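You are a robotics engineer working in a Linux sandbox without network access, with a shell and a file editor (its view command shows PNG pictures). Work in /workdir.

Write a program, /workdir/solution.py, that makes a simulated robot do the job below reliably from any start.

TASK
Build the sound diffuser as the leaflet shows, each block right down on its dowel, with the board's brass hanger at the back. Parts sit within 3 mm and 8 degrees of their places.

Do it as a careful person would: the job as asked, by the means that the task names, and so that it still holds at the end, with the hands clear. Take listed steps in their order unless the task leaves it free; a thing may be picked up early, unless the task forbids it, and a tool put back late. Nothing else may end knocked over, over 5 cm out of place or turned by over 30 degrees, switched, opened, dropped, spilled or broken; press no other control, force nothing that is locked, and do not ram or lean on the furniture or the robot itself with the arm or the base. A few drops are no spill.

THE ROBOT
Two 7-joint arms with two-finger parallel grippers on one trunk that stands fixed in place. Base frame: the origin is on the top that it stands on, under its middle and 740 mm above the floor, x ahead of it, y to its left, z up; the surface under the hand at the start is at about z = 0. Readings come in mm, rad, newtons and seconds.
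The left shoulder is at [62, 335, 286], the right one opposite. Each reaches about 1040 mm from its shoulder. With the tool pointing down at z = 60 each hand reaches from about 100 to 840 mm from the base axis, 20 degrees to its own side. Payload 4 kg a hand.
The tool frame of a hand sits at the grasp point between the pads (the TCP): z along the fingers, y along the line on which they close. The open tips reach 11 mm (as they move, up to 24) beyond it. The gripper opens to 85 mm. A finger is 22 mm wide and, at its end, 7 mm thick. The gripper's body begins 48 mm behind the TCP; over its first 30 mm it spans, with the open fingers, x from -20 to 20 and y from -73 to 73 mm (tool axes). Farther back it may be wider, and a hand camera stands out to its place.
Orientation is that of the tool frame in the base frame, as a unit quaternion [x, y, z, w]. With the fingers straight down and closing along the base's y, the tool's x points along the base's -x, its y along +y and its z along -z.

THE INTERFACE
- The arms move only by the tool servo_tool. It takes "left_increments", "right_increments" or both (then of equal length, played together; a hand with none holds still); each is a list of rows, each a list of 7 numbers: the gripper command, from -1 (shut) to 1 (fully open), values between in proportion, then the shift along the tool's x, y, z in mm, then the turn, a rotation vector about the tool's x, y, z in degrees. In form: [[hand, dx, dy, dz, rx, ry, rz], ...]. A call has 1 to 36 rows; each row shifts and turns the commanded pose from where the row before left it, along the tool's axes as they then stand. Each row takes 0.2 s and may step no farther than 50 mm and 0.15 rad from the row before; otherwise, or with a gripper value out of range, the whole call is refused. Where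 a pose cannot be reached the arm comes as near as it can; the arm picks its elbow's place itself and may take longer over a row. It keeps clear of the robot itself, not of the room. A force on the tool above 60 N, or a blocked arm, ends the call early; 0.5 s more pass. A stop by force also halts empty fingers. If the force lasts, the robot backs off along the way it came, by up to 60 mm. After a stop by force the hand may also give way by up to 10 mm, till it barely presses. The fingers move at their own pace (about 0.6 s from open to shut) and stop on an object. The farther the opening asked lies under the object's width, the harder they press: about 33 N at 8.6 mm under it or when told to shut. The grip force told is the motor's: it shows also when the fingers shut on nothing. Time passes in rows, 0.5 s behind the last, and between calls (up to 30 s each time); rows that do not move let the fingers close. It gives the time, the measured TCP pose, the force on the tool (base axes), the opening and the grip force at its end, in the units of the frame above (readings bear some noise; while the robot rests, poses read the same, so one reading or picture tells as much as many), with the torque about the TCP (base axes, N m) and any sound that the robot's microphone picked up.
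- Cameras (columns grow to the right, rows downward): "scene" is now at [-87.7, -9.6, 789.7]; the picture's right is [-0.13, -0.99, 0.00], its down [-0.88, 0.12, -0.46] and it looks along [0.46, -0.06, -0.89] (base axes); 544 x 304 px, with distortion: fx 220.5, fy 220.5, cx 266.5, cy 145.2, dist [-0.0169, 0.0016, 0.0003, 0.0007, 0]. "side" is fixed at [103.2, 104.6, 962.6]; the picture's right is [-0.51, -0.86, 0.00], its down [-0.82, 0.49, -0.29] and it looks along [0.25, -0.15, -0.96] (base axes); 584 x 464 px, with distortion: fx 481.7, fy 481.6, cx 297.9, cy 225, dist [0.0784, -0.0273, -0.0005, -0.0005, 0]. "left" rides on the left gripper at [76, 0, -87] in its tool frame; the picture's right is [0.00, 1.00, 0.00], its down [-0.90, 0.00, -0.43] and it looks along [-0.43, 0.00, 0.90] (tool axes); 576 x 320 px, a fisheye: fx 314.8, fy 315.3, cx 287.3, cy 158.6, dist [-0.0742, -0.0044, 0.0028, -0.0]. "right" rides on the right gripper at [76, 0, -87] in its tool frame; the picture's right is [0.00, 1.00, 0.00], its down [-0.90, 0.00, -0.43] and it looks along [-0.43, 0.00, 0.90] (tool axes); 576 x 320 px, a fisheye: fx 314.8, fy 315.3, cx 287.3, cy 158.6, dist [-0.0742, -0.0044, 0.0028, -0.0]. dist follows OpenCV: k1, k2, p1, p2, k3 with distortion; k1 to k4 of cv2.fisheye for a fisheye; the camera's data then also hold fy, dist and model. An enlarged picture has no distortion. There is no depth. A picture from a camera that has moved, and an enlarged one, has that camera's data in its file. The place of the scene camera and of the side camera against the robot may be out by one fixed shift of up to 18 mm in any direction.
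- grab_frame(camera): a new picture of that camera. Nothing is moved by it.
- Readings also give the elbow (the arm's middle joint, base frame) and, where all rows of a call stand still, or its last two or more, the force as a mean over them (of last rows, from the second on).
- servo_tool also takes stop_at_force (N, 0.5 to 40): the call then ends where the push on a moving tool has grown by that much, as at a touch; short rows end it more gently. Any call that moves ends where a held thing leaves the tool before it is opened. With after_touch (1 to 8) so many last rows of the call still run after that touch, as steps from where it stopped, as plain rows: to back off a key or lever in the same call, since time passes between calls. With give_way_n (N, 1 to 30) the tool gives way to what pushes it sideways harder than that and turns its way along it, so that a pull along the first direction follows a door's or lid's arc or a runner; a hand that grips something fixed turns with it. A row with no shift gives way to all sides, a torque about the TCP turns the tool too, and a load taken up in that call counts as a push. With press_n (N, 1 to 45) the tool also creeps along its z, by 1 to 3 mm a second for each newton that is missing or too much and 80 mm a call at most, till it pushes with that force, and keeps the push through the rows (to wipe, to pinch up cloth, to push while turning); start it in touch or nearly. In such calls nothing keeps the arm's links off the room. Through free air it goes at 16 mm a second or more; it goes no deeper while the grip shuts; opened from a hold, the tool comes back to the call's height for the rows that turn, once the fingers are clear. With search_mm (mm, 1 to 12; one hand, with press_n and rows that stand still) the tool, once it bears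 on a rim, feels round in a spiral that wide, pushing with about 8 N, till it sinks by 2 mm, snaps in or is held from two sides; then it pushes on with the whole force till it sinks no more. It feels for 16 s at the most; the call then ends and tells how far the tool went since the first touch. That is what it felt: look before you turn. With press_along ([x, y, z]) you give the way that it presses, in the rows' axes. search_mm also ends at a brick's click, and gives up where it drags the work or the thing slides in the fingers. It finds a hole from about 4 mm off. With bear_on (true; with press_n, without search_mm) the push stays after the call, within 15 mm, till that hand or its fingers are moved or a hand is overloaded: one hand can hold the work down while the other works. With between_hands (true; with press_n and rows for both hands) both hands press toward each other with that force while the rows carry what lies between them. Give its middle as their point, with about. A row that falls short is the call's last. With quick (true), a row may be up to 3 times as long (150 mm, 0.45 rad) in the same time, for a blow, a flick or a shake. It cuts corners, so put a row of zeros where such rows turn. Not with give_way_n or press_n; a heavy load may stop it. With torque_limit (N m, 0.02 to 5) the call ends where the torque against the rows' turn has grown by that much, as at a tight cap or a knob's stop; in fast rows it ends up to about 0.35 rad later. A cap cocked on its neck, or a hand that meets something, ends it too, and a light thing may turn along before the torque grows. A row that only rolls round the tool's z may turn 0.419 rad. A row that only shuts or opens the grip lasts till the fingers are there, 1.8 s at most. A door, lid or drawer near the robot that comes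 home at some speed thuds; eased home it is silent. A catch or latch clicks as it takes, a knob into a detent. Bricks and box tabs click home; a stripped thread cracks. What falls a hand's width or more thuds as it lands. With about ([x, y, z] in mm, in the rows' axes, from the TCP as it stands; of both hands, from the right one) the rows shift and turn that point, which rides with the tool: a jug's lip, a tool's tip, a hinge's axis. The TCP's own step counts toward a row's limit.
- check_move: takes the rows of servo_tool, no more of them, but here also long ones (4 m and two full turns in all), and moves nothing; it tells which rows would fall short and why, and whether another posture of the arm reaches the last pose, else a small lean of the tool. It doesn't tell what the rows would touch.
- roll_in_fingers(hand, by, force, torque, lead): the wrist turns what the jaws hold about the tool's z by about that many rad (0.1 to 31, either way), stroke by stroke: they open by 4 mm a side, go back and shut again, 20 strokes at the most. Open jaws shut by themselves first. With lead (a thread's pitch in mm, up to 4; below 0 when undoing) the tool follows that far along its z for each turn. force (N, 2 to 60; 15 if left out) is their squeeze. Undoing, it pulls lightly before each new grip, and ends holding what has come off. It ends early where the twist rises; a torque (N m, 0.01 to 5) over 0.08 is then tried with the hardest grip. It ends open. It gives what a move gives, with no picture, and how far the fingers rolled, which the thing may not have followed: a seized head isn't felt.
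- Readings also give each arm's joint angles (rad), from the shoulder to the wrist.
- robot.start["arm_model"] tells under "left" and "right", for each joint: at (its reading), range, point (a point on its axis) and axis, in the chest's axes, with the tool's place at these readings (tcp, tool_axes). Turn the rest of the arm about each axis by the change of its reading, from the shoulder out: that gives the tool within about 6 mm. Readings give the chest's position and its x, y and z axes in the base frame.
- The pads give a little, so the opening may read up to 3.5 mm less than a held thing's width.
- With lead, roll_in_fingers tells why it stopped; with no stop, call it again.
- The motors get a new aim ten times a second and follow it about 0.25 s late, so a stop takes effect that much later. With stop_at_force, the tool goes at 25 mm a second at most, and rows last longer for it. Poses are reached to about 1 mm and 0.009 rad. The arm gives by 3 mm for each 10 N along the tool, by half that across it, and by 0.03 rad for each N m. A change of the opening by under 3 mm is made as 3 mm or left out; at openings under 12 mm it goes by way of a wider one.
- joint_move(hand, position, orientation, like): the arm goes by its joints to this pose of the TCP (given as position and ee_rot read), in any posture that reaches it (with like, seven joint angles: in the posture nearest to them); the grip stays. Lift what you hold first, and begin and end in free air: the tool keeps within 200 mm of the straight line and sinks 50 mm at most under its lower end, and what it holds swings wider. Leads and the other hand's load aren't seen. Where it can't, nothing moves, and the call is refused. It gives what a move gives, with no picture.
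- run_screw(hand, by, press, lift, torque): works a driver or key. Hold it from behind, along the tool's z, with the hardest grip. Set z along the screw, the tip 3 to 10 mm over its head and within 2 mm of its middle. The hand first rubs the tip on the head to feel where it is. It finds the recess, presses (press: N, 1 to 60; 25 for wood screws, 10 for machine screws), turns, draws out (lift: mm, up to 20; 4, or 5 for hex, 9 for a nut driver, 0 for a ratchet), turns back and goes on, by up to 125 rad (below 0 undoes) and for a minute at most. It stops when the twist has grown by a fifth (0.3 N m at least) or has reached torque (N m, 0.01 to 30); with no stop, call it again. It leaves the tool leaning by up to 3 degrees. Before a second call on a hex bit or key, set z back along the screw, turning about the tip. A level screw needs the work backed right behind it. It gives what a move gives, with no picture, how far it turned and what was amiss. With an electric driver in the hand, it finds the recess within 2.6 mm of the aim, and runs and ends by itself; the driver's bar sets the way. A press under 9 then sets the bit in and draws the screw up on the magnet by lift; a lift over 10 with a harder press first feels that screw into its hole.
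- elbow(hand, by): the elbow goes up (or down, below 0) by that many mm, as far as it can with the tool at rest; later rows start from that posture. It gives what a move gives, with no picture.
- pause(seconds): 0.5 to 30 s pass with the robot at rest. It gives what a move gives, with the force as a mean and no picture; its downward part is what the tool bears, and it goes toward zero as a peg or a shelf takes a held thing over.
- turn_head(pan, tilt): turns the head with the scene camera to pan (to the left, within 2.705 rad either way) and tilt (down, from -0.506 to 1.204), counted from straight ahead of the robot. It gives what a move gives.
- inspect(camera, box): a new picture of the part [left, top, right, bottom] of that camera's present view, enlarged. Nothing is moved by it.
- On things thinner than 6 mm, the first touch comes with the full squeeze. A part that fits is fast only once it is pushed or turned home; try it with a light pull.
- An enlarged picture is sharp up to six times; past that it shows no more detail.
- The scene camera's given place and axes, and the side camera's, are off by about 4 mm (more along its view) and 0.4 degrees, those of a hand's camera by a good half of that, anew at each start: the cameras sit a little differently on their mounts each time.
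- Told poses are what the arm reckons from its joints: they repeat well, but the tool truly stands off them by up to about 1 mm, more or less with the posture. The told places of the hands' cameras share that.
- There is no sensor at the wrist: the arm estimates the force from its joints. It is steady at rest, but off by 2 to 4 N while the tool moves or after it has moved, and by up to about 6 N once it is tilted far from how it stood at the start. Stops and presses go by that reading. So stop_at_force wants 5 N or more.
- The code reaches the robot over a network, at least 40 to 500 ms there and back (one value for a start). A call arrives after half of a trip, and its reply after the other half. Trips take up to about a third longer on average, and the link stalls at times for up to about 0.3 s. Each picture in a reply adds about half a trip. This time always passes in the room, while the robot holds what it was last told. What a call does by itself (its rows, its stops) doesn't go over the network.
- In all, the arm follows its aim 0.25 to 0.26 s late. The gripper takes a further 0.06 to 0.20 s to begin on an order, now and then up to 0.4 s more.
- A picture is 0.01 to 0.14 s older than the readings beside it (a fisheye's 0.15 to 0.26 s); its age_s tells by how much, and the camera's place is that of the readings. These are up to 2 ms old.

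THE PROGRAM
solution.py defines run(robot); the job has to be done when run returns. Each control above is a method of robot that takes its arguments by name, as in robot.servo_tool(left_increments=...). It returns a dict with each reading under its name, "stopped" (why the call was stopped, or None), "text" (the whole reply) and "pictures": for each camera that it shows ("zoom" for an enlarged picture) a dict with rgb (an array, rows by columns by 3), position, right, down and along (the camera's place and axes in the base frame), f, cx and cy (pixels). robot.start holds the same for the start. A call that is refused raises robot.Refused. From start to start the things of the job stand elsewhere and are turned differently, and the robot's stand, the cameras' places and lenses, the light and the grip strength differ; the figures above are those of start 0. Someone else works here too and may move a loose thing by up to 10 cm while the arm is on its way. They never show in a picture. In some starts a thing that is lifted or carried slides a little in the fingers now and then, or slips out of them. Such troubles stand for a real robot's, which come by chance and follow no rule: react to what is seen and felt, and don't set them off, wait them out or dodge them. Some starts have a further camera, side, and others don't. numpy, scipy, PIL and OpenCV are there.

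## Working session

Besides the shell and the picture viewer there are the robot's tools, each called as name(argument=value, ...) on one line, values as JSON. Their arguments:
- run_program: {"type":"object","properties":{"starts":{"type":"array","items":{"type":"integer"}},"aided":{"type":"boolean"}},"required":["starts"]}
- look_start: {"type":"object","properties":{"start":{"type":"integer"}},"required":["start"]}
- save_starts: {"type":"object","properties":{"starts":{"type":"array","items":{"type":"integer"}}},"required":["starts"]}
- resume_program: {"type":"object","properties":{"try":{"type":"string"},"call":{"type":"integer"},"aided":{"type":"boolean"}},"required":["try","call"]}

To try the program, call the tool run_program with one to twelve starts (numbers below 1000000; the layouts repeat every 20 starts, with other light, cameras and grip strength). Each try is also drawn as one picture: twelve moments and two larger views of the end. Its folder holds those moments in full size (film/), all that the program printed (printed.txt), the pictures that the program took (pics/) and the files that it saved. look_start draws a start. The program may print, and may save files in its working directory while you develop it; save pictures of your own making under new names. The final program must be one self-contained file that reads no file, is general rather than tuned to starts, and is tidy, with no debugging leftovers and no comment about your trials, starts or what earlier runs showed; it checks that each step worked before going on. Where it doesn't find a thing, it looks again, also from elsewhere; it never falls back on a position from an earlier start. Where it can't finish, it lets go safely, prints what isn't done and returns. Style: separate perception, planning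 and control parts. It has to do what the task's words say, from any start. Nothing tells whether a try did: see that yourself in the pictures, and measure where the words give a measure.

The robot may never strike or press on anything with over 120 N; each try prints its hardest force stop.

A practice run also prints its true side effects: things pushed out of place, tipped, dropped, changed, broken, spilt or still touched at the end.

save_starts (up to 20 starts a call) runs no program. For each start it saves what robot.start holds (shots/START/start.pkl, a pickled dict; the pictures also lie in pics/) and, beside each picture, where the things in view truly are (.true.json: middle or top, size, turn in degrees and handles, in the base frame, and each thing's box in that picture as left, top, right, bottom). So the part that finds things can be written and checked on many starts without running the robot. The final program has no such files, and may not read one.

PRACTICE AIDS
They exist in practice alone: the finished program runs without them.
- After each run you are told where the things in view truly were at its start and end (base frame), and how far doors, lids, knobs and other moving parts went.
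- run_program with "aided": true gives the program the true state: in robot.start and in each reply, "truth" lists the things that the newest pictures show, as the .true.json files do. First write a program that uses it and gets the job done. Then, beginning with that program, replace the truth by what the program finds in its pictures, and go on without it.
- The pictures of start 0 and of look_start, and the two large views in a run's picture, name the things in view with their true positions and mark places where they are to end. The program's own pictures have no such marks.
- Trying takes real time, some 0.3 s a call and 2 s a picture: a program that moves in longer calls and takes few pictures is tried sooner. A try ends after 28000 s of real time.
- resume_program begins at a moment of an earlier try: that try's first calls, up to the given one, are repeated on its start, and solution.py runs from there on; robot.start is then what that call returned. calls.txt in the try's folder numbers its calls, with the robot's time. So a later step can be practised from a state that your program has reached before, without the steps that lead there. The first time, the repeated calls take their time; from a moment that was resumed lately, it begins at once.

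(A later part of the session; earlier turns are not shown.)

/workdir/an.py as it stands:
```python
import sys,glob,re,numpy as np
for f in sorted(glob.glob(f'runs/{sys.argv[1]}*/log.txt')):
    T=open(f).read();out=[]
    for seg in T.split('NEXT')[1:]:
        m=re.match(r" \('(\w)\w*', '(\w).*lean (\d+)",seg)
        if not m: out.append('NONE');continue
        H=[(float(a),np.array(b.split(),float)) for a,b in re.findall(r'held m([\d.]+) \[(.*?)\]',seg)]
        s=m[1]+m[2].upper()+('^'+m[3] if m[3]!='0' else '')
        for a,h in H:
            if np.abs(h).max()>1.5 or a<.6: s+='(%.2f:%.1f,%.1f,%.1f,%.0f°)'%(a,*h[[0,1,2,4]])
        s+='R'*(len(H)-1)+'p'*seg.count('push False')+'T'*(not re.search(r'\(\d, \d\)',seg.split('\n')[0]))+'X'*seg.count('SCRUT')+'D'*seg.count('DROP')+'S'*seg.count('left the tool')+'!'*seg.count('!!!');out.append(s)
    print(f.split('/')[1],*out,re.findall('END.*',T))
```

run_program(starts=[82,84,85,81,99,96,88,90], aided=true)

```text
start 82: the program ran to its end; ended at 809 s after 320 calls; force stops 0; side effects: none; picture: runs/013_start82/film.png
truly, at the start (base frame, mm): dowel board middle [406.0, -238.0, 16.0], turned -90.0 degrees; short block middle [310.0, -5.0, 28.0], turned 86.0 degrees; tallest block middle [456.0, -3.0, 53.0], turned 85.0 degrees; shortest block middle [125.0, -21.0, 15.0], turned 90.0 degrees; tall block middle [371.0, 15.0, 40.0], turned 84.0 degrees; short block middle [244.0, -140.0, 28.0], turned 97.0 degrees; tall block middle [372.0, -43.0, 40.0], turned 83.0 degrees; shortest block middle [250.0, -15.0, 15.0], turned 110.0 degrees; tallest block middle [467.0, -76.0, 53.0], turned 111.0 degrees; short block middle [213.0, -317.0, 28.0], turned 59.0 degrees; tallest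 block middle [451.0, -402.0, 53.0], turned 60.0 degrees; shortest block middle [144.0, -294.0, 15.0], turned 115.0 degrees; tall block middle [378.0, -399.0, 40.0], turned 87.0 degrees; short block middle [301.0, -451.0, 28.0], turned 105.0 degrees; tallest block middle [469.0, -483.0, 53.0], turned 95.0 degrees; shortest block middle [225.0, -455.0, 15.0], turned 80.0 degrees
truly, at the end (base frame, mm): dowel board middle [406.0, -238.0, 16.0], turned -90.0 degrees; short block middle [454.0, -159.0, 46.0], turned -1.0 degrees; tallest block middle [456.0, -3.0, 53.0], turned 85.0 degrees; shortest block middle [374.0, -158.0, 33.0], turned 89.0 degrees; tall block middle [371.0, 15.0, 40.0], turned 84.0 degrees; short block middle [334.0, -198.0, 46.0], turned 90.0 degrees; tall block middle [372.0, -43.0, 40.0], turned 83.0 degrees; shortest block middle [453.0, -239.0, 33.0], turned 90.0 degrees; tallest block middle [467.0, -76.0, 53.0], turned 111.0 degrees; short block middle [374.0, -238.0, 46.0], turned 90.0 degrees; tallest block middle [451.0, -402.0, 53.0], turned 60.0 degrees; shortest block middle [374.0, -318.0, 33.0], turned 180.0 degrees; tall block middle [221.0, -120.0, 40.0], turned 90.0 degrees; short block middle [234.0, -628.0, 19.0], turned 18.0 degrees; tallest block middle [469.0, -483.0, 53.0], turned 95.0 degrees; shortest block middle [414.0, -199.0, 33.0], turned 90.0 degrees
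The diffuser is not finished: no orange block is in reach.

start 84: the program ran to its end; ended at 1144 s after 491 calls; force stops 0; side effects: none; picture: runs/013_start84/film.png
truly, at the start (base frame, mm): dowel board middle [361.0, -29.0, 16.0], turned -82.0 degrees; short block middle [326.0, 203.0, 28.0], turned -73.0 degrees; tallest block middle [461.0, 222.0, 53.0], turned 91.0 degrees; shortest block middle [225.0, 236.0, 15.0], turned 88.0 degrees; tall block middle [396.0, 195.0, 40.0], turned 97.0 degrees; short block middle [328.0, 140.0, 28.0], turned 92.0 degrees; tall block middle [388.0, 137.0, 40.0], turned 89.0 degrees; shortest block middle [168.0, 127.0, 15.0], turned 108.0 degrees; tallest block middle [468.0, 152.0, 53.0], turned 100.0 degrees; short block middle [289.0, -210.0, 28.0], turned 95.0 degrees; tallest block middle [472.0, -205.0, 53.0], turned 75.0 degrees; shortest block middle [128.0, -93.0, 15.0], turned 108.0 degrees; tall block middle [388.0, -203.0, 40.0], turned 79.0 degrees; short block middle [338.0, -272.0, 28.0], turned 80.0 degrees; tallest block middle [508.0, -296.0, 53.0], turned 100.0 degrees; shortest block middle [139.0, -199.0, 15.0], turned 54.0 degrees
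truly, at the end (base frame, mm): dowel board middle [361.0, -33.0, 16.0], turned -90.0 degrees; short block middle [409.0, 46.0, 46.0], turned -90.0 degrees; tallest block middle [289.0, 47.0, 71.0], turned 90.0 degrees; shortest block middle [369.0, 7.0, 33.0], turned 89.0 degrees; tall block middle [369.0, 47.0, 58.0], turned -179.0 degrees; short block middle [368.0, -74.0, 46.0], turned 89.0 degrees; tall block middle [329.0, 6.0, 58.0], turned 90.0 degrees; shortest block middle [329.0, 47.0, 33.0], turned 90.0 degrees; tallest block middle [409.0, 6.0, 71.0], turned 89.0 degrees; short block middle [329.0, -33.0, 46.0], turned -90.0 degrees; tallest block middle [329.0, -74.0, 71.0], turned 89.0 degrees; shortest block middle [408.0, -34.0, 33.0], turned 180.0 degrees; tall block middle [289.0, -113.0, 58.0], turned 89.0 degrees; short block middle [408.0, -114.0, 46.0], turned 89.0 degrees; tallest block middle [368.0, -34.0, 71.0], turned -180.0 degrees; shortest block middle [288.0, -73.0, 33.0], turned 89.0 degrees
The diffuser is built.

start 85: the program ran to its end; ended at 603 s after 227 calls; force stops 0; side effects: none; picture: runs/013_start85/film.png
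truly, at the start (base frame, mm): dowel board middle [393.0, -57.0, 16.0], turned -1.0 degrees; short block middle [172.0, 32.0, 28.0], turned 78.0 degrees; tallest block middle [449.0, 191.0, 53.0], turned 66.0 degrees; shortest block middle [249.0, 182.0, 15.0], turned 87.0 degrees; tall block middle [382.0, 151.0, 40.0], turned 92.0 degrees; short block middle [308.0, 118.0, 28.0], turned 74.0 degrees; tall block middle [385.0, 91.0, 40.0], turned 88.0 degrees; shortest block middle [232.0, 8.0, 15.0], turned 91.0 degrees; tallest block middle [452.0, 97.0, 53.0], turned 112.0 degrees; short block middle [304.0, -215.0, 28.0], turned -117.0 degrees; tallest block middle [462.0, -230.0, 53.0], turned 109.0 degrees; shortest block middle [218.0, -163.0, 15.0], turned 49.0 degrees; tall block middle [392.0, -221.0, 40.0], turned 59.0 degrees; short block middle [328.0, -307.0, 28.0], turned 105.0 degrees; tallest block middle [481.0, -325.0, 53.0], turned 100.0 degrees; shortest block middle [228.0, -302.0, 15.0], turned 71.0 degrees
truly, at the end (base frame, mm): dowel board middle [399.0, -58.0, 16.0], turned -90.0 degrees; short block middle [172.0, 32.0, 28.0], turned 78.0 degrees; tallest block middle [449.0, 191.0, 53.0], turned 66.0 degrees; shortest block middle [367.0, 22.0, 33.0], turned 90.0 degrees; tall block middle [382.0, 151.0, 40.0], turned 92.0 degrees; short block middle [308.0, 118.0, 28.0], turned 74.0 degrees; tall block middle [385.0, 91.0, 40.0], turned 88.0 degrees; shortest block middle [406.0, -18.0, 33.0], turned 90.0 degrees; tallest block middle [452.0, 97.0, 53.0], turned 112.0 degrees; short block middle [304.0, -215.0, 28.0], turned -117.0 degrees; tallest block middle [462.0, -230.0, 53.0], turned 109.0 degrees; shortest block middle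 [434.0, -73.0, 42.0], turned 84.0 degrees; tall block middle [392.0, -221.0, 40.0], turned 59.0 degrees; short block middle [328.0, -307.0, 28.0], turned 105.0 degrees; tallest block middle [481.0, -325.0, 53.0], turned 100.0 degrees; shortest block middle [326.0, -98.0, 33.0], turned 90.0 degrees
The diffuser is not finished: no cream block is in reach.

start 81: the program ran to its end; ended at 1462 s after 613 calls; force stops 0; side effects: none; picture: runs/013_start81/film.png
truly, at the start (base frame, mm): dowel board middle [386.0, -32.0, 16.0], turned -83.0 degrees; short block middle [170.0, 169.0, 28.0], turned 66.0 degrees; tallest block middle [470.0, 207.0, 53.0], turned 74.0 degrees; shortest block middle [254.0, 227.0, 15.0], turned 79.0 degrees; tall block middle [381.0, 243.0, 40.0], turned 75.0 degrees; short block middle [302.0, 163.0, 28.0], turned 96.0 degrees; tall block middle [381.0, 162.0, 40.0], turned 63.0 degrees; shortest block middle [213.0, 102.0, 15.0], turned 100.0 degrees; tallest block middle [446.0, 137.0, 53.0], turned 109.0 degrees; short block middle [316.0, -206.0, 28.0], turned 99.0 degrees; tallest block middle [470.0, -200.0, 53.0], turned 106.0 degrees; shortest block middle [185.0, -79.0, 15.0], turned 113.0 degrees; tall block middle [387.0, -203.0, 40.0], turned 112.0 degrees; short block middle [292.0, -263.0, 28.0], turned 87.0 degrees; tallest block middle [459.0, -275.0, 53.0], turned 123.0 degrees; shortest block middle [221.0, -216.0, 15.0], turned 100.0 degrees
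truly, at the end (base frame, mm): dowel board middle [380.0, -35.0, 16.0], turned -90.0 degrees; short block middle [427.0, 45.0, 46.0], turned 0.0 degrees; tallest block middle [427.0, 5.0, 71.0], turned 90.0 degrees; shortest block middle [347.0, -115.0, 33.0], turned -3.0 degrees; tall block middle [388.0, 45.0, 58.0], turned -1.0 degrees; short block middle [308.0, 5.0, 46.0], turned 90.0 degrees; tall block middle [348.0, 5.0, 58.0], turned 90.0 degrees; shortest block middle [387.0, 5.0, 33.0], turned 90.0 degrees; tallest block middle [308.0, 46.0, 71.0], turned 89.0 degrees; short block middle [387.0, -75.0, 46.0], turned 90.0 degrees; tallest block middle [387.0, -35.0, 71.0], turned 90.0 degrees; shortest block middle [428.0, -35.0, 33.0], turned 180.0 degrees; tall block middle [307.0, -35.0, 58.0], turned 179.0 degrees; short block middle [347.0, -35.0, 46.0], turned 89.0 degrees; tallest block middle [347.0, -75.0, 71.0], turned 179.0 degrees; shortest block middle [307.0, -75.0, 33.0], turned 90.0 degrees
The diffuser is built.

start 99: the program ran to its end; ended at 486 s after 182 calls; force stops 0; side effects: none; picture: runs/013_start99/film.png
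truly, at the start (base frame, mm): dowel board middle [299.0, -76.0, 16.0], turned -83.0 degrees; short block middle [290.0, 174.0, 28.0], turned 113.0 degrees; tallest block middle [447.0, 164.0, 53.0], turned 78.0 degrees; shortest block middle [124.0, 103.0, 15.0], turned 91.0 degrees; tall block middle [358.0, 180.0, 40.0], turned 95.0 degrees; short block middle [242.0, 93.0, 28.0], turned 97.0 degrees; tall block middle [342.0, 94.0, 40.0], turned 107.0 degrees; shortest block middle [105.0, -43.0, 15.0], turned 119.0 degrees; tallest block middle [406.0, 93.0, 53.0], turned 92.0 degrees; short block middle [244.0, -243.0, 28.0], turned 95.0 degrees; tallest block middle [388.0, -245.0, 53.0], turned 109.0 degrees; shortest block middle [74.0, -164.0, 15.0], turned 60.0 degrees; tall block middle [325.0, -242.0, 40.0], turned 86.0 degrees; short block middle [261.0, -337.0, 28.0], turned 106.0 degrees; tallest block middle [443.0, -320.0, 53.0], turned 79.0 degrees; shortest block middle [146.0, -294.0, 15.0], turned 76.0 degrees
truly, at the end (base frame, mm): dowel board middle [299.0, -78.0, 16.0], turned -91.0 degrees; short block middle [290.0, 174.0, 28.0], turned 113.0 degrees; tallest block middle [447.0, 164.0, 53.0], turned 78.0 degrees; shortest block middle [212.0, 28.0, 33.0], turned 97.0 degrees; tall block middle [358.0, 180.0, 40.0], turned 95.0 degrees; short block middle [242.0, 93.0, 28.0], turned 97.0 degrees; tall block middle [342.0, 94.0, 40.0], turned 107.0 degrees; shortest block middle [105.0, -43.0, 15.0], turned 119.0 degrees; tallest block middle [406.0, 93.0, 53.0], turned 92.0 degrees; short block middle [244.0, -243.0, 28.0], turned 95.0 degrees; tallest block middle [388.0, -245.0, 53.0], turned 109.0 degrees; shortest block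 middle [418.0, -146.0, 19.0], turned -164.0 degrees; tall block middle [325.0, -242.0, 40.0], turned 86.0 degrees; short block middle [261.0, -337.0, 28.0], turned 106.0 degrees; tallest block middle [443.0, -320.0, 53.0], turned 79.0 degrees; shortest block middle [146.0, -294.0, 15.0], turned 76.0 degrees
The diffuser is not finished: the left arm has no free way.

start 96: the program ran to its end; ended at 1270 s after 531 calls; force stops 0; side effects: none; picture: runs/013_start96/film.png
truly, at the start (base frame, mm): dowel board middle [388.0, -31.0, 16.0], turned -85.0 degrees; short block middle [306.0, 204.0, 28.0], turned 77.0 degrees; tallest block middle [444.0, 207.0, 53.0], turned 74.0 degrees; shortest block middle [181.0, 215.0, 15.0], turned 78.0 degrees; tall block middle [370.0, 252.0, 40.0], turned 86.0 degrees; short block middle [190.0, 18.0, 28.0], turned 110.0 degrees; tall block middle [423.0, 130.0, 40.0], turned 96.0 degrees; shortest block middle [366.0, 132.0, 15.0], turned 91.0 degrees; tallest block middle [484.0, 136.0, 53.0], turned 94.0 degrees; short block middle [220.0, -106.0, 28.0], turned 122.0 degrees; tallest block middle [469.0, -192.0, 53.0], turned 100.0 degrees; shortest block middle [184.0, -170.0, 15.0], turned 85.0 degrees; tall block middle [368.0, -209.0, 40.0], turned 89.0 degrees; short block middle [310.0, -265.0, 28.0], turned 84.0 degrees; tallest block middle [474.0, -263.0, 53.0], turned 92.0 degrees; shortest block middle [297.0, -205.0, 15.0], turned 90.0 degrees
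truly, at the end (base frame, mm): dowel board middle [388.0, -31.0, 16.0], turned -85.0 degrees; short block middle [428.0, 53.0, 46.0], turned 4.0 degrees; tallest block middle [309.0, 42.0, 71.0], turned 5.0 degrees; shortest block middle [392.0, 9.0, 33.0], turned 4.0 degrees; tall block middle [352.0, 6.0, 58.0], turned 5.0 degrees; short block middle [313.0, 2.0, 46.0], turned 95.0 degrees; tall block middle [388.0, 49.0, 58.0], turned 94.0 degrees; shortest block middle [349.0, 45.0, 33.0], turned 95.0 degrees; tallest block middle [431.0, 13.0, 71.0], turned 95.0 degrees; short block middle [442.0, -107.0, 46.0], turned -175.0 degrees; tallest block middle [396.0, -31.0, 71.0], turned 95.0 degrees; shortest block middle [319.0, -78.0, 33.0], turned 94.0 degrees; tall block middle [316.0, -38.0, 58.0], turned -85.0 degrees; short block middle [399.0, -70.0, 46.0], turned 95.0 degrees; tallest block middle [359.0, -74.0, 71.0], turned 95.0 degrees; shortest block middle [435.0, -27.0, 33.0], turned 95.0 degrees
The diffuser is built.

start 88: the program ran to its end; ended at 2166 s after 821 calls; force stops 0; side effects: none; picture: runs/013_start88/film.png
truly, at the start (base frame, mm): dowel board middle [383.0, -71.0, 16.0], turned 87.0 degrees; short block middle [296.0, 164.0, 28.0], turned 107.0 degrees; tallest block middle [470.0, 177.0, 53.0], turned 76.0 degrees; shortest block middle [120.0, 120.0, 15.0], turned 81.0 degrees; tall block middle [367.0, 145.0, 40.0], turned 103.0 degrees; short block middle [188.0, -9.0, 28.0], turned 69.0 degrees; tall block middle [374.0, 88.0, 40.0], turned 91.0 degrees; shortest block middle [182.0, 77.0, 15.0], turned 76.0 degrees; tallest block middle [445.0, 117.0, 53.0], turned 92.0 degrees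; short block middle [201.0, -184.0, 28.0], turned 90.0 degrees; tallest block middle [453.0, -259.0, 53.0], turned 106.0 degrees; shortest block middle [135.0, -183.0, 15.0], turned 71.0 degrees; tall block middle [381.0, -241.0, 40.0], turned 83.0 degrees; short block middle [173.0, -294.0, 28.0], turned 86.0 degrees; tallest block middle [484.0, -347.0, 53.0], turned 111.0 degrees; shortest block middle [302.0, -287.0, 15.0], turned 59.0 degrees
truly, at the end (base frame, mm): dowel board middle [397.0, -69.0, 16.0], turned -90.0 degrees; short block middle [444.0, 11.0, 46.0], turned 89.0 degrees; tallest block middle [426.0, 128.0, 53.0], turned 37.0 degrees; shortest block middle [404.0, -29.0, 33.0], turned 0.0 degrees; tall block middle [365.0, -29.0, 58.0], turned 90.0 degrees; short block middle [445.0, -148.0, 46.0], turned 0.0 degrees; tall block middle [404.0, 11.0, 58.0], turned 90.0 degrees; shortest block middle [364.0, 11.0, 33.0], turned 91.0 degrees; tallest block middle [445.0, -29.0, 71.0], turned 90.0 degrees; short block middle [364.0, -69.0, 46.0], turned 90.0 degrees; tallest block middle [404.0, -69.0, 71.0], turned -180.0 degrees; shortest block middle [364.0, -149.0, 33.0], turned 90.0 degrees; tall block middle [325.0, -149.0, 58.0], turned 90.0 degrees; short block middle [324.0, -29.0, 46.0], turned -90.0 degrees; tallest block middle [480.0, -324.0, 53.0], turned 116.0 degrees; shortest block middle [444.0, -69.0, 33.0], turned 90.0 degrees
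The diffuser is not finished: it takes too many steps.

start 90: the program ran to its end; ended at 1498 s after 566 calls; force stops 0; side effects: none; picture: runs/013_start90/film.png
truly, at the start (base frame, mm): dowel board middle [352.0, -327.0, 16.0], turned -87.0 degrees; short block middle [337.0, -78.0, 28.0], turned 88.0 degrees; tallest block middle [462.0, -83.0, 53.0], turned 70.0 degrees; shortest block middle [232.0, -73.0, 15.0], turned 54.0 degrees; tall block middle [395.0, -83.0, 40.0], turned 105.0 degrees; short block middle [300.0, -148.0, 28.0], turned 119.0 degrees; tall block middle [423.0, -148.0, 40.0], turned 88.0 degrees; shortest block middle [125.0, -229.0, 15.0], turned 69.0 degrees; tallest block middle [486.0, -152.0, 53.0], turned 97.0 degrees; short block middle [303.0, -496.0, 28.0], turned 89.0 degrees; tallest block middle [447.0, -507.0, 53.0], turned 63.0 degrees; shortest block middle [138.0, -405.0, 15.0], turned 107.0 degrees; tall block middle [375.0, -510.0, 40.0], turned 90.0 degrees; short block middle [299.0, -577.0, 28.0], turned 68.0 degrees; tallest block middle [438.0, -582.0, 53.0], turned 92.0 degrees; shortest block middle [105.0, -492.0, 15.0], turned 64.0 degrees
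truly, at the end (base frame, mm): dowel board middle [352.0, -327.0, 16.0], turned -87.0 degrees; short block middle [320.0, -329.0, 46.0], turned 2.0 degrees; tallest block middle [277.0, -251.0, 71.0], turned 3.0 degrees; shortest block middle [316.0, -249.0, 33.0], turned 3.0 degrees; tall block middle [318.0, -289.0, 58.0], turned 92.0 degrees; short block middle [278.0, -291.0, 46.0], turned 93.0 degrees; tall block middle [284.0, -410.0, 58.0], turned 93.0 degrees; shortest block middle [399.0, -325.0, 33.0], turned -87.0 degrees; tallest block middle [398.0, -285.0, 71.0], turned 92.0 degrees; short block middle [396.0, -246.0, 46.0], turned -178.0 degrees; tallest block middle [363.0, -407.0, 71.0], turned 92.0 degrees; shortest block middle [282.0, -371.0, 33.0], turned -88.0 degrees; tall block middle [356.0, -247.0, 58.0], turned -177.0 degrees; short block middle [361.0, -367.0, 46.0], turned 92.0 degrees; tallest block middle [321.0, -368.0, 71.0], turned 92.0 degrees; shortest block middle [358.0, -287.0, 33.0], turned 93.0 degrees
The diffuser is built.
```

```bash
cd /workdir && python an.py 013; grep -hE '!!!|REFUSED|JOINTS|UNSEAT|CRASH' runs/013_start*/log.txt | cut -c1-90 | sed 's/[-0-9.]\+/N/g' | sort | uniq -c | sort -rn | head -30
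```

```text
013_start81 cL! cL cL(0.72:-1.2,-0.6,3.8,0°) cL^10 cR^30XXD! cR(0.78:-0.2,-0.2,3.5,0°) cR^30T! cR oR oR oR^10XD! oL^20T oL oR^10 oR^30TX! oLT oL^30TX oLT oL^30TX oR^45T! oR tRXD! tRXSS! tR tR tR tR tRRp bR bR bRRp bRXSS! bLXD! bL(0.83:-0.5,-0.6,4.1,0°) bRTXSSS!! bL^30(0.90:1.8,-1.3,2.6,3°)T bRX ['ENDS -0.00 5 [ 6. -8. -0.]', 'ENDS 1.00 1 [ 6. -8. -0.]', 'ENDS 0.62 1 [ 6. -8. -0.]', 'ENDS -4.04 5 [-0. -8.  6.]', 'ENDS 1.00 1 [ 0.  8. -6.]', 'ENDS -0.03 5 [-10.   0.  -0.]', 'ENDS 0.00 1 [-10.   0.  -0.]', 'ENDS -0.14 5 [ 0. 10. -0.]', 'ENDS -1.00 1 [ 0. 10. -0.]', 'ENDS 0.00 1 [  0. -10.   0.]', 'ENDS 0.00 5 [-7.  7. -0.]', 'ENDS -1.00 1 [-7.  7. -0.]', 'ENDS 0.84 1 [ 7. -7.  0.]', 'ENDS 3.10 5 [ 0.  0. 10.]', 'ENDS 4.91 5 [-0.  0. 10.]', 'ENDS 0.00 5 [-8. -6. -0.]', 'ENDS 0.86 1 [-8. -6. -0.]', 'ENDS 4.05 5 [ 0.  0. 10.]', 'ENDS 0.00 1 [-8. -6. -0.]', 'ENDS -0.82 5 [ 7. -7.  0.]', 'ENDS 0.63 1 [-7.  7. -0.]', 'END real 2019 cpu 145']
013_start82 cL cL cR^20 cR^40 oR^30T cR^40XD! cR^30Rpp oR oR oRXD! oL^20 oL tRTXS! tR(0.86:-2.2,0.0,0.2,-0°)T oRT oR^30TX oR^30TXS!! oRTXSS!! NONE ['ENDS 2.39 5 [-0.  0. 10.]', 'ENDS -0.04 5 [-1. 10. -0.]', 'ENDS -1.00 1 [-0. 10. -0.]', 'ENDS 4.45 5 [-0.  0. 10.]', 'ENDS 0.00 1 [  0. -10.   0.]', 'ENDS 0.00 5 [10. -0.  0.]', 'ENDS 1.00 1 [10. -0.  0.]', 'ENDS 0.00 1 [10. -0.  0.]', 'ENDS -0.28 5 [-8. -6.  0.]', 'ENDS 0.00 1 [-8. -7.  0.]', 'ENDS -0.42 5 [-10.  -3.  -0.]', 'END real 1110 cpu 91']
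013_start84 cL cL^10(0.81:-0.2,-0.4,3.6,-0°) cL^20 cR^10Rp oR^60T cR^30XD! oR(0.82:-1.1,0.2,9.9,0°)T cR^15T cR^45TX cR^45T! cR oRXD! oL^20 oL(0.83:0.0,-0.2,10.2,0°)RRpppppp oL^10 oR^30 oR^30(0.91:-0.2,-0.8,-1.6,-0°)T oR tR tRXD! tR tR tR^20 tR bRXD! bR bR bR(0.87:-0.5,1.1,3.8,0°) bR bLX ['ENDS -0.04 5 [  3. -10.   0.]', 'ENDS 0.78 1 [  3. -10.   0.]', 'ENDS 0.00 1 [ 4. -9.  0.]', 'ENDS 0.02 5 [ 7. -7.  0.]', 'ENDS 1.00 1 [ 7. -7.  0.]', 'ENDS 0.96 1 [ 7. -7.  0.]', 'ENDS 0.46 5 [10.  2. -0.]', 'ENDS 0.80 1 [10.  2. -0.]', 'ENDS 0.00 1 [10.  2. -0.]', 'ENDS 4.19 5 [ 0.  0. 10.]', 'ENDS 4.46 5 [ 0.  0. 10.]', 'END real 1577 cpu 101']
013_start85 cR cR^10! cLXXXXD! cR^61TXXXX! cL^10 cL^20 cR^40 NONE NONE NONE NONE NONE NONE ['ENDS 0.00 5 [ -2. -10.   3.]', 'ENDS 1.00 1 [ -1. -10.   3.]', 'ENDS 1.00 5 [ -1. -10.   0.]', 'END real 816 cpu 75']
013_start88 cLXD! cR(0.80:-2.0,-0.4,0.2,0°) cR cL^10(0.79:2.4,-0.2,12.3,-7°)RRpppppp cL^20(0.88:-0.4,1.6,0.5,-0°) tRT oR^15TXSS! cR^30 oRXXD! oLXSS! oL oL oR^30 oR^15(0.85:-2.0,0.6,-0.0,-0°)T oL^45TX oL^45(0.89:1.6,0.4,1.0,5°)T! oR(0.86:0.9,-0.6,7.6,-0°) tR^45T oRT oR oR(0.84:-1.0,0.0,3.5,-0°)T oR oRTXS! oL oLT oL oL(0.88:-0.4,0.4,4.7,0°)T oL oLT oL oL(0.87:1.2,0.4,3.0,-0°)T oL oL(0.88:-0.4,0.4,2.8,0°)T oL oLT oLXSS! oR oRT oR^30TX oR^30T oR tR tR tR tRXD! tL tR^15T tL^30TX tL^30T! tR bR bRXSS! bR(0.86:0.1,0.0,2.8,0°) bRD!! ['ENDS 4.91 5 [ 0. -0. 10.]', 'ENDS 0.12 5 [10. -1.  0.]', 'ENDS 1.00 1 [10. -1.  0.]', 'ENDS -0.88 5 [10. -3.  0.]', 'ENDS 5.00 5 [-0. -0. 10.]', 'ENDS 0.32 1 [10. -1.  0.]', 'ENDS -0.19 5 [  0. -10.   0.]', 'ENDS -0.81 1 [  0. -10.   0.]', 'ENDS 0.00 1 [-0. 10. -0.]', 'ENDS 3.66 5 [-0.  0. 10.]', 'ENDS 4.11 5 [-0. -0. 10.]', 'ENDS 0.00 1 [-10.   3.  -0.]', 'ENDS 0.00 5 [  0. -10.  -0.]', 'ENDS -0.81 1 [  0. -10.  -0.]',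 'ENDS 0.00 1 [-0. 10.  0.]', 'ENDS 0.28 5 [ 3. -9.  0.]', 'ENDS 1.00 1 [ 3. -9.  0.]', 'ENDS 0.31 1 [ 3. -9.  0.]', 'ENDS 0.16 5 [ 7.  7. -0.]', 'ENDS 1.00 1 [ 7.  7. -0.]', 'ENDS 0.68 1 [ 7.  7. -0.]', 'ENDS 4.46 5 [-0.  0. 10.]', 'END real 2957 cpu 193']
013_start90 cRX! cR(0.78:0.0,0.2,-0.9,3°) cR^30 cRXD! cR^30 cR^40 oRT cL^30T oLT cL^30TX cR^41TX! cR^30T cL^30TX cL^30T cL^10 oL oRXD! oR oR oR bRT tR^15T oR^30T oR^30TX oR^30T oR tR tR tR^10 tR tRXD! tR bR bR bR bRXD! bL bRX ['ENDS 4.73 5 [ 0.  0. 10.]', 'ENDS -5.00 5 [-0. -0. 10.]', 'ENDS 1.00 1 [  0.   0. -10.]', 'ENDS -1.00 5 [-9. -0. -4.]', 'ENDS 1.04 5 [-7. -7. -0.]', 'ENDS 0.66 1 [-7. -7. -0.]', 'ENDS -0.36 5 [10. -0.  0.]', 'ENDS -1.00 1 [10. -0.  0.]', 'ENDS 0.68 1 [-10.  -0.  -0.]', 'ENDS -2.96 5 [-0.  0. 10.]', 'ENDS 1.00 1 [  0.  -0. -10.]', 'ENDS 0.00 5 [10. -0. -0.]', 'ENDS -1.00 1 [10. -0. -0.]', 'ENDS 0.57 1 [-10.  -0.   0.]', 'ENDS 3.74 5 [ 0.  0. 10.]', 'ENDS 4.31 5 [-0.  0. 10.]', 'END real 1949 cpu 129']
013_start96 cR^10 cRXD! cL^10Rp cL cL^20 tL^15T cL oL oL oL oL^10 oR^10XD! oRT oR^45TX oL^30T oL tL^10 tR tR tR^10 tL^10XD!! tLT tL^30TX tL^30T! tR bR bRXD! bL bRRp bRRp bRT bR^30TX bR^30T bRX ['ENDS 4.83 5 [ 0.  0. 10.]', 'ENDS -0.98 5 [-10.   1.   0.]', 'ENDS 0.00 1 [10. -1. -0.]', 'ENDS 0.01 5 [10. -0.  0.]', 'ENDS 0.77 1 [10. -0.  0.]', 'ENDS 0.63 1 [10.  0.  0.]', 'ENDS 0.62 5 [-10.   2.  -0.]', 'ENDS 0.00 1 [-10.   2.  -0.]', 'ENDS 0.45 5 [-7.  7. -0.]', 'ENDS 0.79 1 [-7.  7. -0.]', 'ENDS 0.00 1 [-7.  7. -0.]', 'ENDS 0.50 5 [-8. -7.  0.]', 'ENDS 0.77 1 [-8. -7.  0.]', 'ENDS 0.00 1 [-8. -7.  0.]', 'ENDS 0.62 5 [ 7. -7.  0.]', 'ENDS 0.78 1 [ 7. -7.  0.]', 'ENDS 0.66 1 [ 7. -7.  0.]', 'END real 1806 cpu 133']
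013_start99 cL^10XXSS! cR^37TXX! cL^10XXXXXD! cL^63T!!!! ['ENDS 0.00 5 [ 8. -0.  6.]', 'ENDS -0.57 5 [10.  2.  0.]', 'ENDS -0.80 1 [10.  3.  0.]', 'ENDS 0.34 5 [ 0. 10.  1.]', 'ENDS 1.00 1 [ 1. 10.  1.]', 'END real 633 cpu 64']
     27 !!! Setback a block slipped out of the fingers
      9   #N Ns joint r [ N N  N] F [N N N] w N JOINTS [N, N, N
      6 !!! Setback no cream block is in reach
      6 !!! Setback joint_move was refused: it found no way there; nothing moved
      4 !!! Setback the right arm has no free way
      4 !!! Setback the right arm did not arrive (stopped in row N (right hand): the held thing le
      4 !!! Setback the blocks do not stand where they did
      3 !!! Setback the left arm has no free way
      3 !!! Setback the fingers did not close on the part
      3   #N Ns joint r [ N N  N] F [N  N  N] w N JOINTS [N, N, 
      3   #N Ns joint r [ N N  N] F [ N N N] w N JOINTS [N, N, N
      3   #N Ns joint r [ N N  N] F [ N  N N] w N JOINTS [N, N, N
      2 !!! Setback the right arm did not arrive (stopped (right hand): the held thing left the to
      2 !!! Setback the left arm did not arrive (stopped (left hand): the held thing left the tool
      2   #N Ns joint l [N N N] F [N N  N] w N JOINTS [N, N, N
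      2   #N Ns joint l [N N N] F [ N N N] w N JOINTS [N, N, N
      2    REFUSED right [N, N, N, N, N, N, N] [N, N, N, N, N
      2    REFUSED left [N, N, N, N, N, N, N] [N, N, N, N, N
      1 !!! Setback the left arm did not arrive (stopped in row N (left hand): the held thing left
      1 !!! Setback no orange block is in reach
      1 !!! Setback it takes too many steps
      1 !!! Setback a block met something on its way down
      1   #N Ns joint r [ N N  N] F [N N N] w N JOINTS [N, N, N, 
      1   #N Ns joint r [ N N  N] F [N N N ] w N JOINTS [N, N, N,
      1   #N Ns joint r [ N N  N] F [N N N ] w N JOINTS [N, N, N
      1   #N Ns joint r [ N N  N] F [N N  N] w N JOINTS [N, N, N
      1   #N Ns joint r [ N N  N] F [N N   N] w N JOINTS [N, N, N
      1   #N Ns joint r [ N N  N] F [N  N  N] w N JOINTS [N, N, N
      1   #N Ns joint r [ N N  N] F [N  N   N] w N JOINTS [N, N, N
      1   #N Ns joint r [ N N  N] F [ N N  N] w N JOINTS [N, N, N,
```

```bash
cd /workdir && sed -n 1,420p src/b_perception.py
```

```text
# ======================================================================================
# Perception
# ======================================================================================

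FAR = 1e5


def soft(x):
    return 1 / (1 + np.exp(-np.clip(x, -30, 30)))


def lookup(image, uv, smooth=True):
    uv = np.clip(uv, -1e4, 1e4).astype(np.float32)
    mode = cv2.INTER_LINEAR if smooth else cv2.INTER_NEAREST
    return cv2.remap(image, uv[..., 0], uv[..., 1], mode)


def local_mean(image, weight, reach):
    small = cv2.resize(np.dstack([image * weight, weight]), None, fx=0.125, fy=0.125,
                       interpolation=cv2.INTER_AREA)
    total, share = cv2.split(cv2.GaussianBlur(small, (0, 0), reach / 8))
    return cv2.resize(total / (share + 1e-9), image.shape[::-1])


class View:
    """An enlarged picture with its camera, and the maps that are read from it."""

    def __init__(self, picture, camera, mount_error, robot_boxes):
        self.camera = camera
        self.rgb = picture["rgb"].astype(np.float32)
        self.size = np.array(self.rgb.shape[1::-1])
        self.f = picture["f"]
        self.centre = np.array([picture["cx"], picture["cy"]]) - 0.5
        axes = np.c_[picture["right"], picture["down"], picture["along"]]
        self.told = make_pose(picture["position"], Rotation.from_matrix(axes).as_matrix())
        self.robot_boxes = robot_boxes
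        self._edges = {}
        self._read_colours()
        self.correct(mount_error)

    def correct(self, mount_error):
        self.pose = self.told @ mount_error
        self.eye = self.pose[:3, 3]
        self._patches = {}
        self._robot_depth = np.full(self.rgb.shape[:2], FAR, np.float32)
        self._robot_depth = cv2.erode(self.depth(self.robot_boxes), np.ones((7, 7), np.uint8))

    def _read_colours(self):
        red, green, blue = cv2.split(np.log(cv2.GaussianBlur(self.rgb, (0, 0), 0.9) + 8))
        warm, yellow = red - green, green - blue
        light = green - np.percentile(green, 70)
        teal = soft((0.5 * yellow - warm - 0.13) / 0.03)
        orange = soft((warm - 0.2 * yellow - 0.36) / 0.025)
        black = soft((-0.1 - light - 1.5 * (warm + yellow)) / 0.1) * (1 - teal)
        plain = (1 - teal) * (1 - orange) * (1 - black)
        pale = light + 1.7 * warm - 3.8 * yellow
        wood = plain * soft((light + 0.55) / 0.05)
        reach = 35 * self.f / self.told[2, 3]
        cream = np.zeros_like(wood)
        for _ in range(3):
            cream = soft((pale - local_mean(pale, wood * (1 - cream), reach) - 0.3) / 0.05)
        self.colour = {"cream": cream * wood, "orange": orange, "teal": teal, "black": black}
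        self.brass = soft((yellow - 0.5) / 0.05) * soft((yellow - 1.6 * warm - 0.12) / 0.04)
        self.light = light

    def edges(self, blur):
        """The structure tensor of the colours, measured against the local brightness."""
        if blur not in self._edges:
            level = cv2.GaussianBlur(self.rgb.mean(axis=2), (0, 0), 10)[..., None] + 25
            smooth = cv2.GaussianBlur(self.rgb, (0, 0), blur)
            gx, gy = (cv2.Sobel(smooth, -1, *d) * (blur + 0.5) / (8 * level) for d in ((1, 0), (0, 1)))
            self._edges[blur] = np.dstack([(gx * gx - gy * gy).sum(2), 2 * (gx * gy).sum(2)])
        return self._edges[blur]

    def pixels(self, local):
        return self.centre + self.f * local[..., :2] / np.maximum(local[..., 2:], 1.0)

    def project(self, points):
        return self.pixels(apply(inverse(self.pose), points))

    def grain(self, point):
        return np.linalg.norm(point - self.eye) / self.f

    def depth(self, boxes):
        """A depth picture of the robot and these boxes."""
        depth = self._robot_depth.copy()
        for box in boxes:
            key = box.pose.tobytes() + box.half.tobytes()
            if key not in self._patches:
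                self._patches[key] = self._render(box.moved(inverse(self.pose)))
            window, patch = self._patches[key]
            depth[window] = np.minimum(depth[window], patch)
        return depth

    def _render(self, box):
        points = box.corners()
        if points[:, 2].min() < 5:
            points = box.surface(25)
            points = points[points[:, 2] > 5]
        uv = self.pixels(points) if len(points) else np.full((1, 2), -FAR)
        u0, v0 = np.clip(uv.min(axis=0), 0, self.size).astype(int)
        u1, v1 = np.clip(uv.max(axis=0) + 2, 0, self.size).astype(int)
        u, v = np.meshgrid(np.arange(u0, u1) - self.centre[0], np.arange(v0, v1) - self.centre[1])
        rays = np.stack([u / self.f, v / self.f, np.ones_like(u)], axis=-1) @ box.pose[:3, :3]
        rays[rays == 0] = 1e-9
        middle, spread = -inverse(box.pose)[:3, 3] / rays, box.half / np.abs(rays)
        near, far = (middle - spread).max(axis=-1), (middle + spread).min(axis=-1)
        return np.s_[v0:v1, u0:u1], np.where((0 < near) & (near < far), near, FAR).astype(np.float32)

    def sees(self, local, depth):
        """Which points, given in the camera's frame, nothing in the depth picture hides."""
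        return lookup(depth, self.pixels(local), smooth=False) > np.maximum(local[..., 2] - 5, 1)


class Ground:
    """A grid over the part of the table that the arms reach."""
    STEP = 3.0
    XS, YS = np.arange(-20.0, 600.0, STEP), np.arange(-840.0, 520.0, STEP)
    XY = np.stack(np.meshgrid(XS, YS, indexing="ij"), axis=-1)

    @classmethod
    def warp(cls, view, image, z):
        """The image as it falls on the level z."""
        return lookup(image, view.project(np.dstack([cls.XY, np.full(cls.XY.shape[:2], z)])))


@dataclass
class Outline:
    """Points on a thing's edges, with their direction and the two faces that meet there."""
    point: np.ndarray
    tangent: np.ndarray
    face_a: np.ndarray
    face_b: np.ndarray

    @staticmethod
    def of_box(box, spacing=7.0):
        rows = []
        for k, (i, j) in enumerate(((1, 2), (2, 0), (0, 1))):
            axis, reach = np.eye(3), box.half[k] - 4
            for a, b in itertools.product((-1, 1), repeat=2):
                for t in np.linspace(-reach, reach, int(np.sqrt(60 * reach) / spacing) + 1):
                    point = (a * axis[i] + b * axis[j]) * (box.half - 0.25) + t * axis[k]
                    rows.append([point, axis[k], a * axis[i], b * axis[j]])
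        parts = np.array(rows).transpose(1, 0, 2) @ box.pose[:3, :3].T
        return Outline(parts[0] + box.pose[:3, 3], *parts[1:])

    @staticmethod
    def of_dowel(xy):
        angles = np.arange(12) * np.pi / 6
        out = np.c_[np.cos(angles), np.sin(angles), np.zeros(12)]
        up = np.tile([0.0, 0.0, 1.0], (12, 1))
        rim = np.r_[xy, DOWEL_TOP - 0.7] + (DOWEL_RADIUS - 0.2) * out
        return Outline(rim, np.cross(up, out), up, out)

    @staticmethod
    def join(outlines):
        return Outline(*(np.vstack(parts) for parts in zip(*(vars(o).values() for o in outlines))))

    def only(self, keep):
        return Outline(*(part[keep] for part in vars(self).values()))

    def trace(self, view, poses, depth, blur):
        """For each pose and point: edge strength, faces toward the camera, and whether in sight."""
        local = (inverse(view.pose) @ poses).astype(np.float32)
        point, tangent, face_a, face_b = (part.astype(np.float32) @ local[:, :3, :3].transpose(0, 2, 1)
                                          for part in vars(self).values())
        point += local[:, None, :3, 3]
        facing = ((face_a * point).sum(-1) < 0).astype(int) + ((face_b * point).sum(-1) < 0)
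        uv = view.pixels(point)
        run = unit(view.pixels(point + tangent) - uv)
        tensor = lookup(view.edges(blur), uv)
        across = (tensor[..., 0] * (run[..., 1] ** 2 - run[..., 0] ** 2)
                  - 2 * tensor[..., 1] * run[..., 0] * run[..., 1])
        contrast = np.sqrt(np.maximum(across, 0))
        in_sight = view.sees(point, depth)
        outside = view.pixels(point + 2.5 * (face_a + face_b))
        return contrast / (contrast + 0.06), facing, in_sight, outside


class BlockModel:
    """Tells how well a block of one kind, at given poses, explains a picture."""

    def __init__(self, kind):
        self.kind = kind
        box = Block(kind, np.eye(4)).box
        self.outline = Outline.of_box(box)
        spots = list(itertools.product((-0.7, 0.0, 0.7), repeat=2))
        faces = list(itertools.product(range(3), (-1.0, 1.0)))
        self.spots = np.array([np.roll([s, *spot], k) for k, s in faces for spot in spots]) * box.half
        self.normals = np.array([s * np.eye(3)[k] for k, s in faces for _ in spots])

    def rate(self, view, poses, depth, blur=1.0):
        """The match, the share of its faces that has its colour, and the share in sight."""
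        if len(poses) > 2000:
            return np.hstack([self.rate(view, part, depth, blur) for part in np.array_split(poses, 2)])
        colour = view.colour[self.kind]
        strength, facing, in_sight, outside = self.outline.trace(view, poses, depth, blur)
        edge = weighted_mean(strength, (facing > 0) & in_sight)
        unexplained = lookup(depth, outside, smooth=False) >= FAR
        spill = weighted_mean(lookup(colour, outside) * unexplained, (facing == 1) & in_sight)

        local = inverse(view.pose) @ poses
        to_camera = local[:, :3, :3].transpose(0, 2, 1)
        spots = self.spots @ to_camera + local[:, None, :3, 3]
        area = np.maximum(-(self.normals @ to_camera * unit(spots)).sum(-1), 0)
        if self.kind == "cream":      # its shaded sides have the colour of the table
            area = area * (poses[:, 2, :3] @ self.normals.T > 0.55)
        uv = view.pixels(spots)
        open_to_view = view.sees(spots, depth)
        fill = weighted_mean(lookup(colour, uv), area * open_to_view)
        seen = np.minimum(weighted_mean(open_to_view, area), weighted_mean(in_sight, facing > 0))
        return np.array([edge + 0.5 * (fill - 1) - 0.25 * spill, fill, seen])

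    def score(self, view, poses, depth, blur):
        match, _, seen = self.rate(view, poses, depth, blur)
        return (match - 0.2) * np.sqrt(seen)


MODELS = {kind: BlockModel(kind) for kind in KINDS}


def weighted_mean(values, weights):
    return (values * weights).sum(axis=-1) / np.maximum(weights.sum(axis=-1), 1e-6)


def blur_for(step, grain):
    return 1.0 if step < 1.6 * grain else 2.0 if step < 4 * grain else 4.0


# Which of x, y, z and the turns about them a fit may change.
ON_TABLE = (0, 1, 5)
LEVEL = (0, 1, 2, 5)
SLIDING = (0, 1, 2)
SWINGING = (0, 1, 2, 4)
ANYHOW = (0, 1, 2, 3, 4, 5)


def climb(score, pose, free, step, grain, lever=25.0, axes=np.eye(3), finest=0.12):
    """Improves a pose by ever smaller shifts and turns along `axes`; a turn's step is step / lever."""
    levels = (-2, -1, 0, 1, 2) if len(free) <= 3 else (-1, 0, 1)
    pattern = np.zeros((len(levels) ** len(free), 6))
    pattern[:, free] = list(itertools.product(levels, repeat=len(free)))
    pattern = pattern[np.argsort(np.abs(pattern).sum(axis=1), kind="stable")]
    if free == ANYHOW:
        pattern = pattern[np.abs(pattern).sum(axis=1) <= 2]
    for _ in range(6 * len(free)):
        frame = make_pose(pose[:3, 3], axes)
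        poses = frame @ nudges(pattern * np.repeat([step, step / lever], 3)) @ inverse(frame) @ pose
        best = np.argmax(score(poses, blur_for(step, grain)))
        pose = poses[best]
        if np.abs(pattern[best]).max() < levels[-1]:
            step /= 2.2
        if step < finest:
            break
    return pose


def refit_block(view, block, depth, step=1.5):
    """The block fitted anew from where it is thought to be, its fill and its share in sight."""
    model, grain = MODELS[block.kind], view.grain(block.pose[:3, 3])
    pose = climb(lambda poses, blur: model.score(view, poses, depth, blur),
                 block.pose, ON_TABLE, step, grain)
    match, fill, seen = model.rate(view, pose[None], depth)[:, 0]
    return Block(block.kind, pose, match, grain / max(seen, 0.01) ** 2), fill, seen


def overlap(box, others):
    """How deep a box reaches into any of the others."""
    points = np.vstack([box.surface(12), box.pose[:3, 3]])
    return max((-other.distance(points).min() for other in others), default=-FAR)


def standing_poses(view, kind, depth, solids, area):
    """Poses on the table at which the block's upper face would fall on its colour."""
    top = HEIGHT[kind]
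    fill = cv2.blur(Ground.warp(view, view.colour[kind], top), (9, 9))
    fresh = view.colour[kind] * (depth >= FAR)
    news = sum(cv2.blur(Ground.warp(view, fresh, z), (9, 9)) for z in (top, top / 2, 0))
    xy = Ground.XY[(fill > 0.6) & (news > 0.6)]
    middles = np.c_[xy, np.full(len(xy), 10.0)]
    keep = area.distance(middles) < 0
    for solid in solids:
        keep &= solid.distance(middles) > 15
    rests = [planar(0, 0, yaw, top / 2) for yaw in np.arange(8) * QUARTER / 8]
    poses = np.tile(rests, (keep.sum(), 1, 1))
    poses[:, :2, 3] = np.repeat(xy[keep], len(rests), axis=0)
    return poses


def find_blocks(view, kind, most, solids, area):
    """Up to `most` blocks of a kind standing on the table, besides the solids that are known."""
    model, found = MODELS[kind], []
    depth = view.depth(solids)
    poses = standing_poses(view, kind, depth, solids, area)
    if not len(poses):
        return found
    scores = model.score(view, poses, depth, blur_for(Ground.STEP, view.grain(poses[0, :3, 3])))
    fits = []
    while len(fits) < 2 * most + 3 and scores.max() > 0.05:
        start = poses[np.argmax(scores)]
        scores[(np.linalg.norm(poses[:, :2, 3] - start[:2, 3], axis=1) < 22)
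               & (np.abs(poses[:, 2, 2] - start[2, 2]) < 0.5)] = -1
        fits.append(refit_block(view, Block(kind, start), depth))
    for block, fill, seen in sorted(fits, key=lambda fit: -fit[0].match):
        known = solids + [other.box for other in found]
        if len(found) == most or block.match < 0.47 or fill < 0.65 or seen < 0.6:
            continue
        covered = lookup(view.depth(known), view.project(block.box.surface(10))[None], False) < FAR
        if overlap(block.box, known) < 4 and covered.mean() < 0.7:
            found.append(block)
    return found


def held_pose(view, block, tool):
    """Fits a block that is held, and so can only have slid or swung between the pads."""
    outline, depth = MODELS[block.kind].outline, view.depth([])
    grain = view.grain(block.pose[:3, 3])

    def match(poses, blur):
        strength, facing, in_sight, _ = outline.trace(view, poses, depth, blur)
        return weighted_mean(np.sqrt(strength), (facing > 0) & in_sight)

    def score(poses, blur):
        moved = np.linalg.norm(poses[:, :3, 3] - block.pose[:3, 3], axis=1)
        swung = np.linalg.norm(poses[:, :3, 2] - block.pose[:3, 2], axis=1) > 1e-3
        return match(poses, blur) - 0.015 * np.log1p(moved) - 0.05 * swung

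    fits = [climb(score, block.pose, SLIDING, 0.4, grain, axes=tool[:3, :3])]
    for free, swings in ((SLIDING, [0]), (SWINGING, np.radians(np.arange(-28.5, 30, 3)))):
        slides = [(x, 0, z, 0, swing, 0) for x in np.arange(-18, 19, 1.5)
                  for z in np.arange(-6, 17, 1.5) for swing in swings]
        poses = tool @ nudges(slides) @ inverse(tool) @ block.pose
        fits += [climb(score, pose, free, 0.8, grain, 40.0, tool[:3, :3])
                 for pose in poses[np.argsort(-score(poses, 2.0))[:3]]]
    fits = np.array(fits)
    pose = fits[np.argmax(score(fits, 1.0) + score(fits, 2.0))]
    return Block(block.kind, pose, match(pose[None], 1.0)[0], grain)


class Scrutiny:
    """Fits a block of one kind, however it lies, to several pictures at once."""

    GOOD = 0.45

    def __init__(self, views, kind, solids):
        self.kind, self.solids = kind, solids
        self.pictures = [(view, view.depth(solids)) for view in views]

    def rate(self, poses, blur=1.0):
        """The match, and in how many pictures' worth it is seen."""
        rates = np.array([MODELS[self.kind].rate(view, poses, depth, blur) for view, depth in self.pictures])
        return weighted_mean(rates[:, 0].T, rates[:, 2].T), rates[:, 2].sum(axis=0)

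    def score(self, poses, blur):
        match, seen = self.rate(poses, blur)
        lowest = poses[:, 2, 3] - np.abs(poses[:, 2, :3]) @ Block(self.kind, np.eye(4)).box.half
        return (match + 0.5) * seen / (seen + 0.15) + 0.02 * np.minimum(lowest + 1, 0)

    def fit(self, pose, free, step):
        """The best block near a pose, and in how many pictures' worth it is seen."""
        grain = min(view.grain(pose[:3, 3]) for view, _ in self.pictures)
        pose = climb(self.score, pose, free, step, grain, finest=0.2)
        match, seen = self.rate(pose[None])
        return Block(self.kind, pose, match[0], grain), seen[0]

    def seeds(self, xy, explained):
        """Points near xy that have the kind's colour from all sides, other than by known blocks."""
        across, up = np.arange(-168.0, 169.0, 7.0), np.arange(10.0, 165.0, 7.0)
        grid = np.stack(np.meshgrid(xy[0] + across, xy[1] + across, up), axis=-1)
        points = grid.reshape(len(across), -1, 3)
        seen, coloured, fresh = np.zeros((3,) + points.shape[:2])
        for view, depth in self.pictures:
            local = apply(inverse(view.pose), points)
            in_sight, uv = view.sees(local, depth), view.pixels(local)
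            colour = in_sight * lookup(view.colour[self.kind], uv)
            seen += in_sight
            coloured += colour
            fresh += colour * (lookup(view.depth(explained), uv, smooth=False) >= FAR)
        solid = (coloured > np.maximum(0.72 * seen, 1.4)) * np.minimum(fresh, 1)
        bulk, seeds = ndimage.uniform_filter(solid.reshape(grid.shape[:3]), 5), []
        while len(seeds) < 3 and bulk.max() > 0.06:
            seeds.append(grid.reshape(-1, 3)[bulk.argmax()])
            bulk[np.linalg.norm(grid - seeds[-1], axis=-1) < 45] = 0
        return seeds

    def find(self, xy, explained):
        """The block that best accounts for unexplained colour near xy; or None."""
        random, count, fits = np.random.default_rng(0), 4500, []
        for seed in self.seeds(xy, explained):
            angles = random.uniform(0, np.pi, (count, 3)) * [2, 0.5, 0.5]
            angles[::4, 1:], angles[1::4, 1:] = (0, 0), (QUARTER, 0)
            poses = nudges(np.c_[seed + random.normal(0, 7, (count, 3)),
                                 Rotation.from_euler("ZYZ", angles).as_rotvec()])
            poses[:, :3, 3] += poses[:, :3, 2] * random.normal(0, HEIGHT[self.kind] / 6, (count, 1))
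            fits += [self.fit(pose, ANYHOW, 4.0) for pose in poses[np.argsort(-self.score(poses, 4.0))[:8]]]
        blocks = [block for block, seen in fits
                  if seen > 0.9 and block.match > self.GOOD and overlap(block.box, self.solids) < 5]
        return self.settle(max(blocks, key=lambda block: block.match)) if blocks else None

    def settle(self, block):
        """Squares a block that rests flat on the table."""
        up = np.argmax(np.abs(block.pose[2, :3]))
        axis = block.pose[:3, up] * np.sign(block.pose[2, up])
        if axis[2] > 0.99 and abs(block.pose[2, 3] - block.box.half[up]) < 4:
            square = Rotation.from_rotvec(np.cross(axis, [0, 0, 1])).as_matrix() @ block.pose[:3, :3]
            block, _ = self.fit(make_pose(np.r_[block.xy, block.box.half[up]], square), ON_TABLE, 1.0)
        return block


def hole_vote(view, block, solids):
    """Up to 1 where a hole shows in the block's upper end, down to -1 where that end is plain."""
    across = np.arange(-14, 14.1, 0.5)
    x, y = np.meshgrid(across, across)
    radius = np.hypot(x, y)
    to_camera = inverse(view.pose) @ block.pose
    local = apply(to_camera, np.dstack([x, y, np.full_like(x, HEIGHT[block.kind] / 2)]))
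    facing = -to_camera[:3, 2] @ unit(local.mean(axis=(0, 1)))
    if facing < 0.3 or not view.sees(local, view.depth(solids))[radius < 12].all():
        return 0.0
    light = cv2.GaussianBlur(np.log(lookup(view.rgb, view.pixels(local)).mean(axis=2) + 8), (0, 0), 1.5)
```

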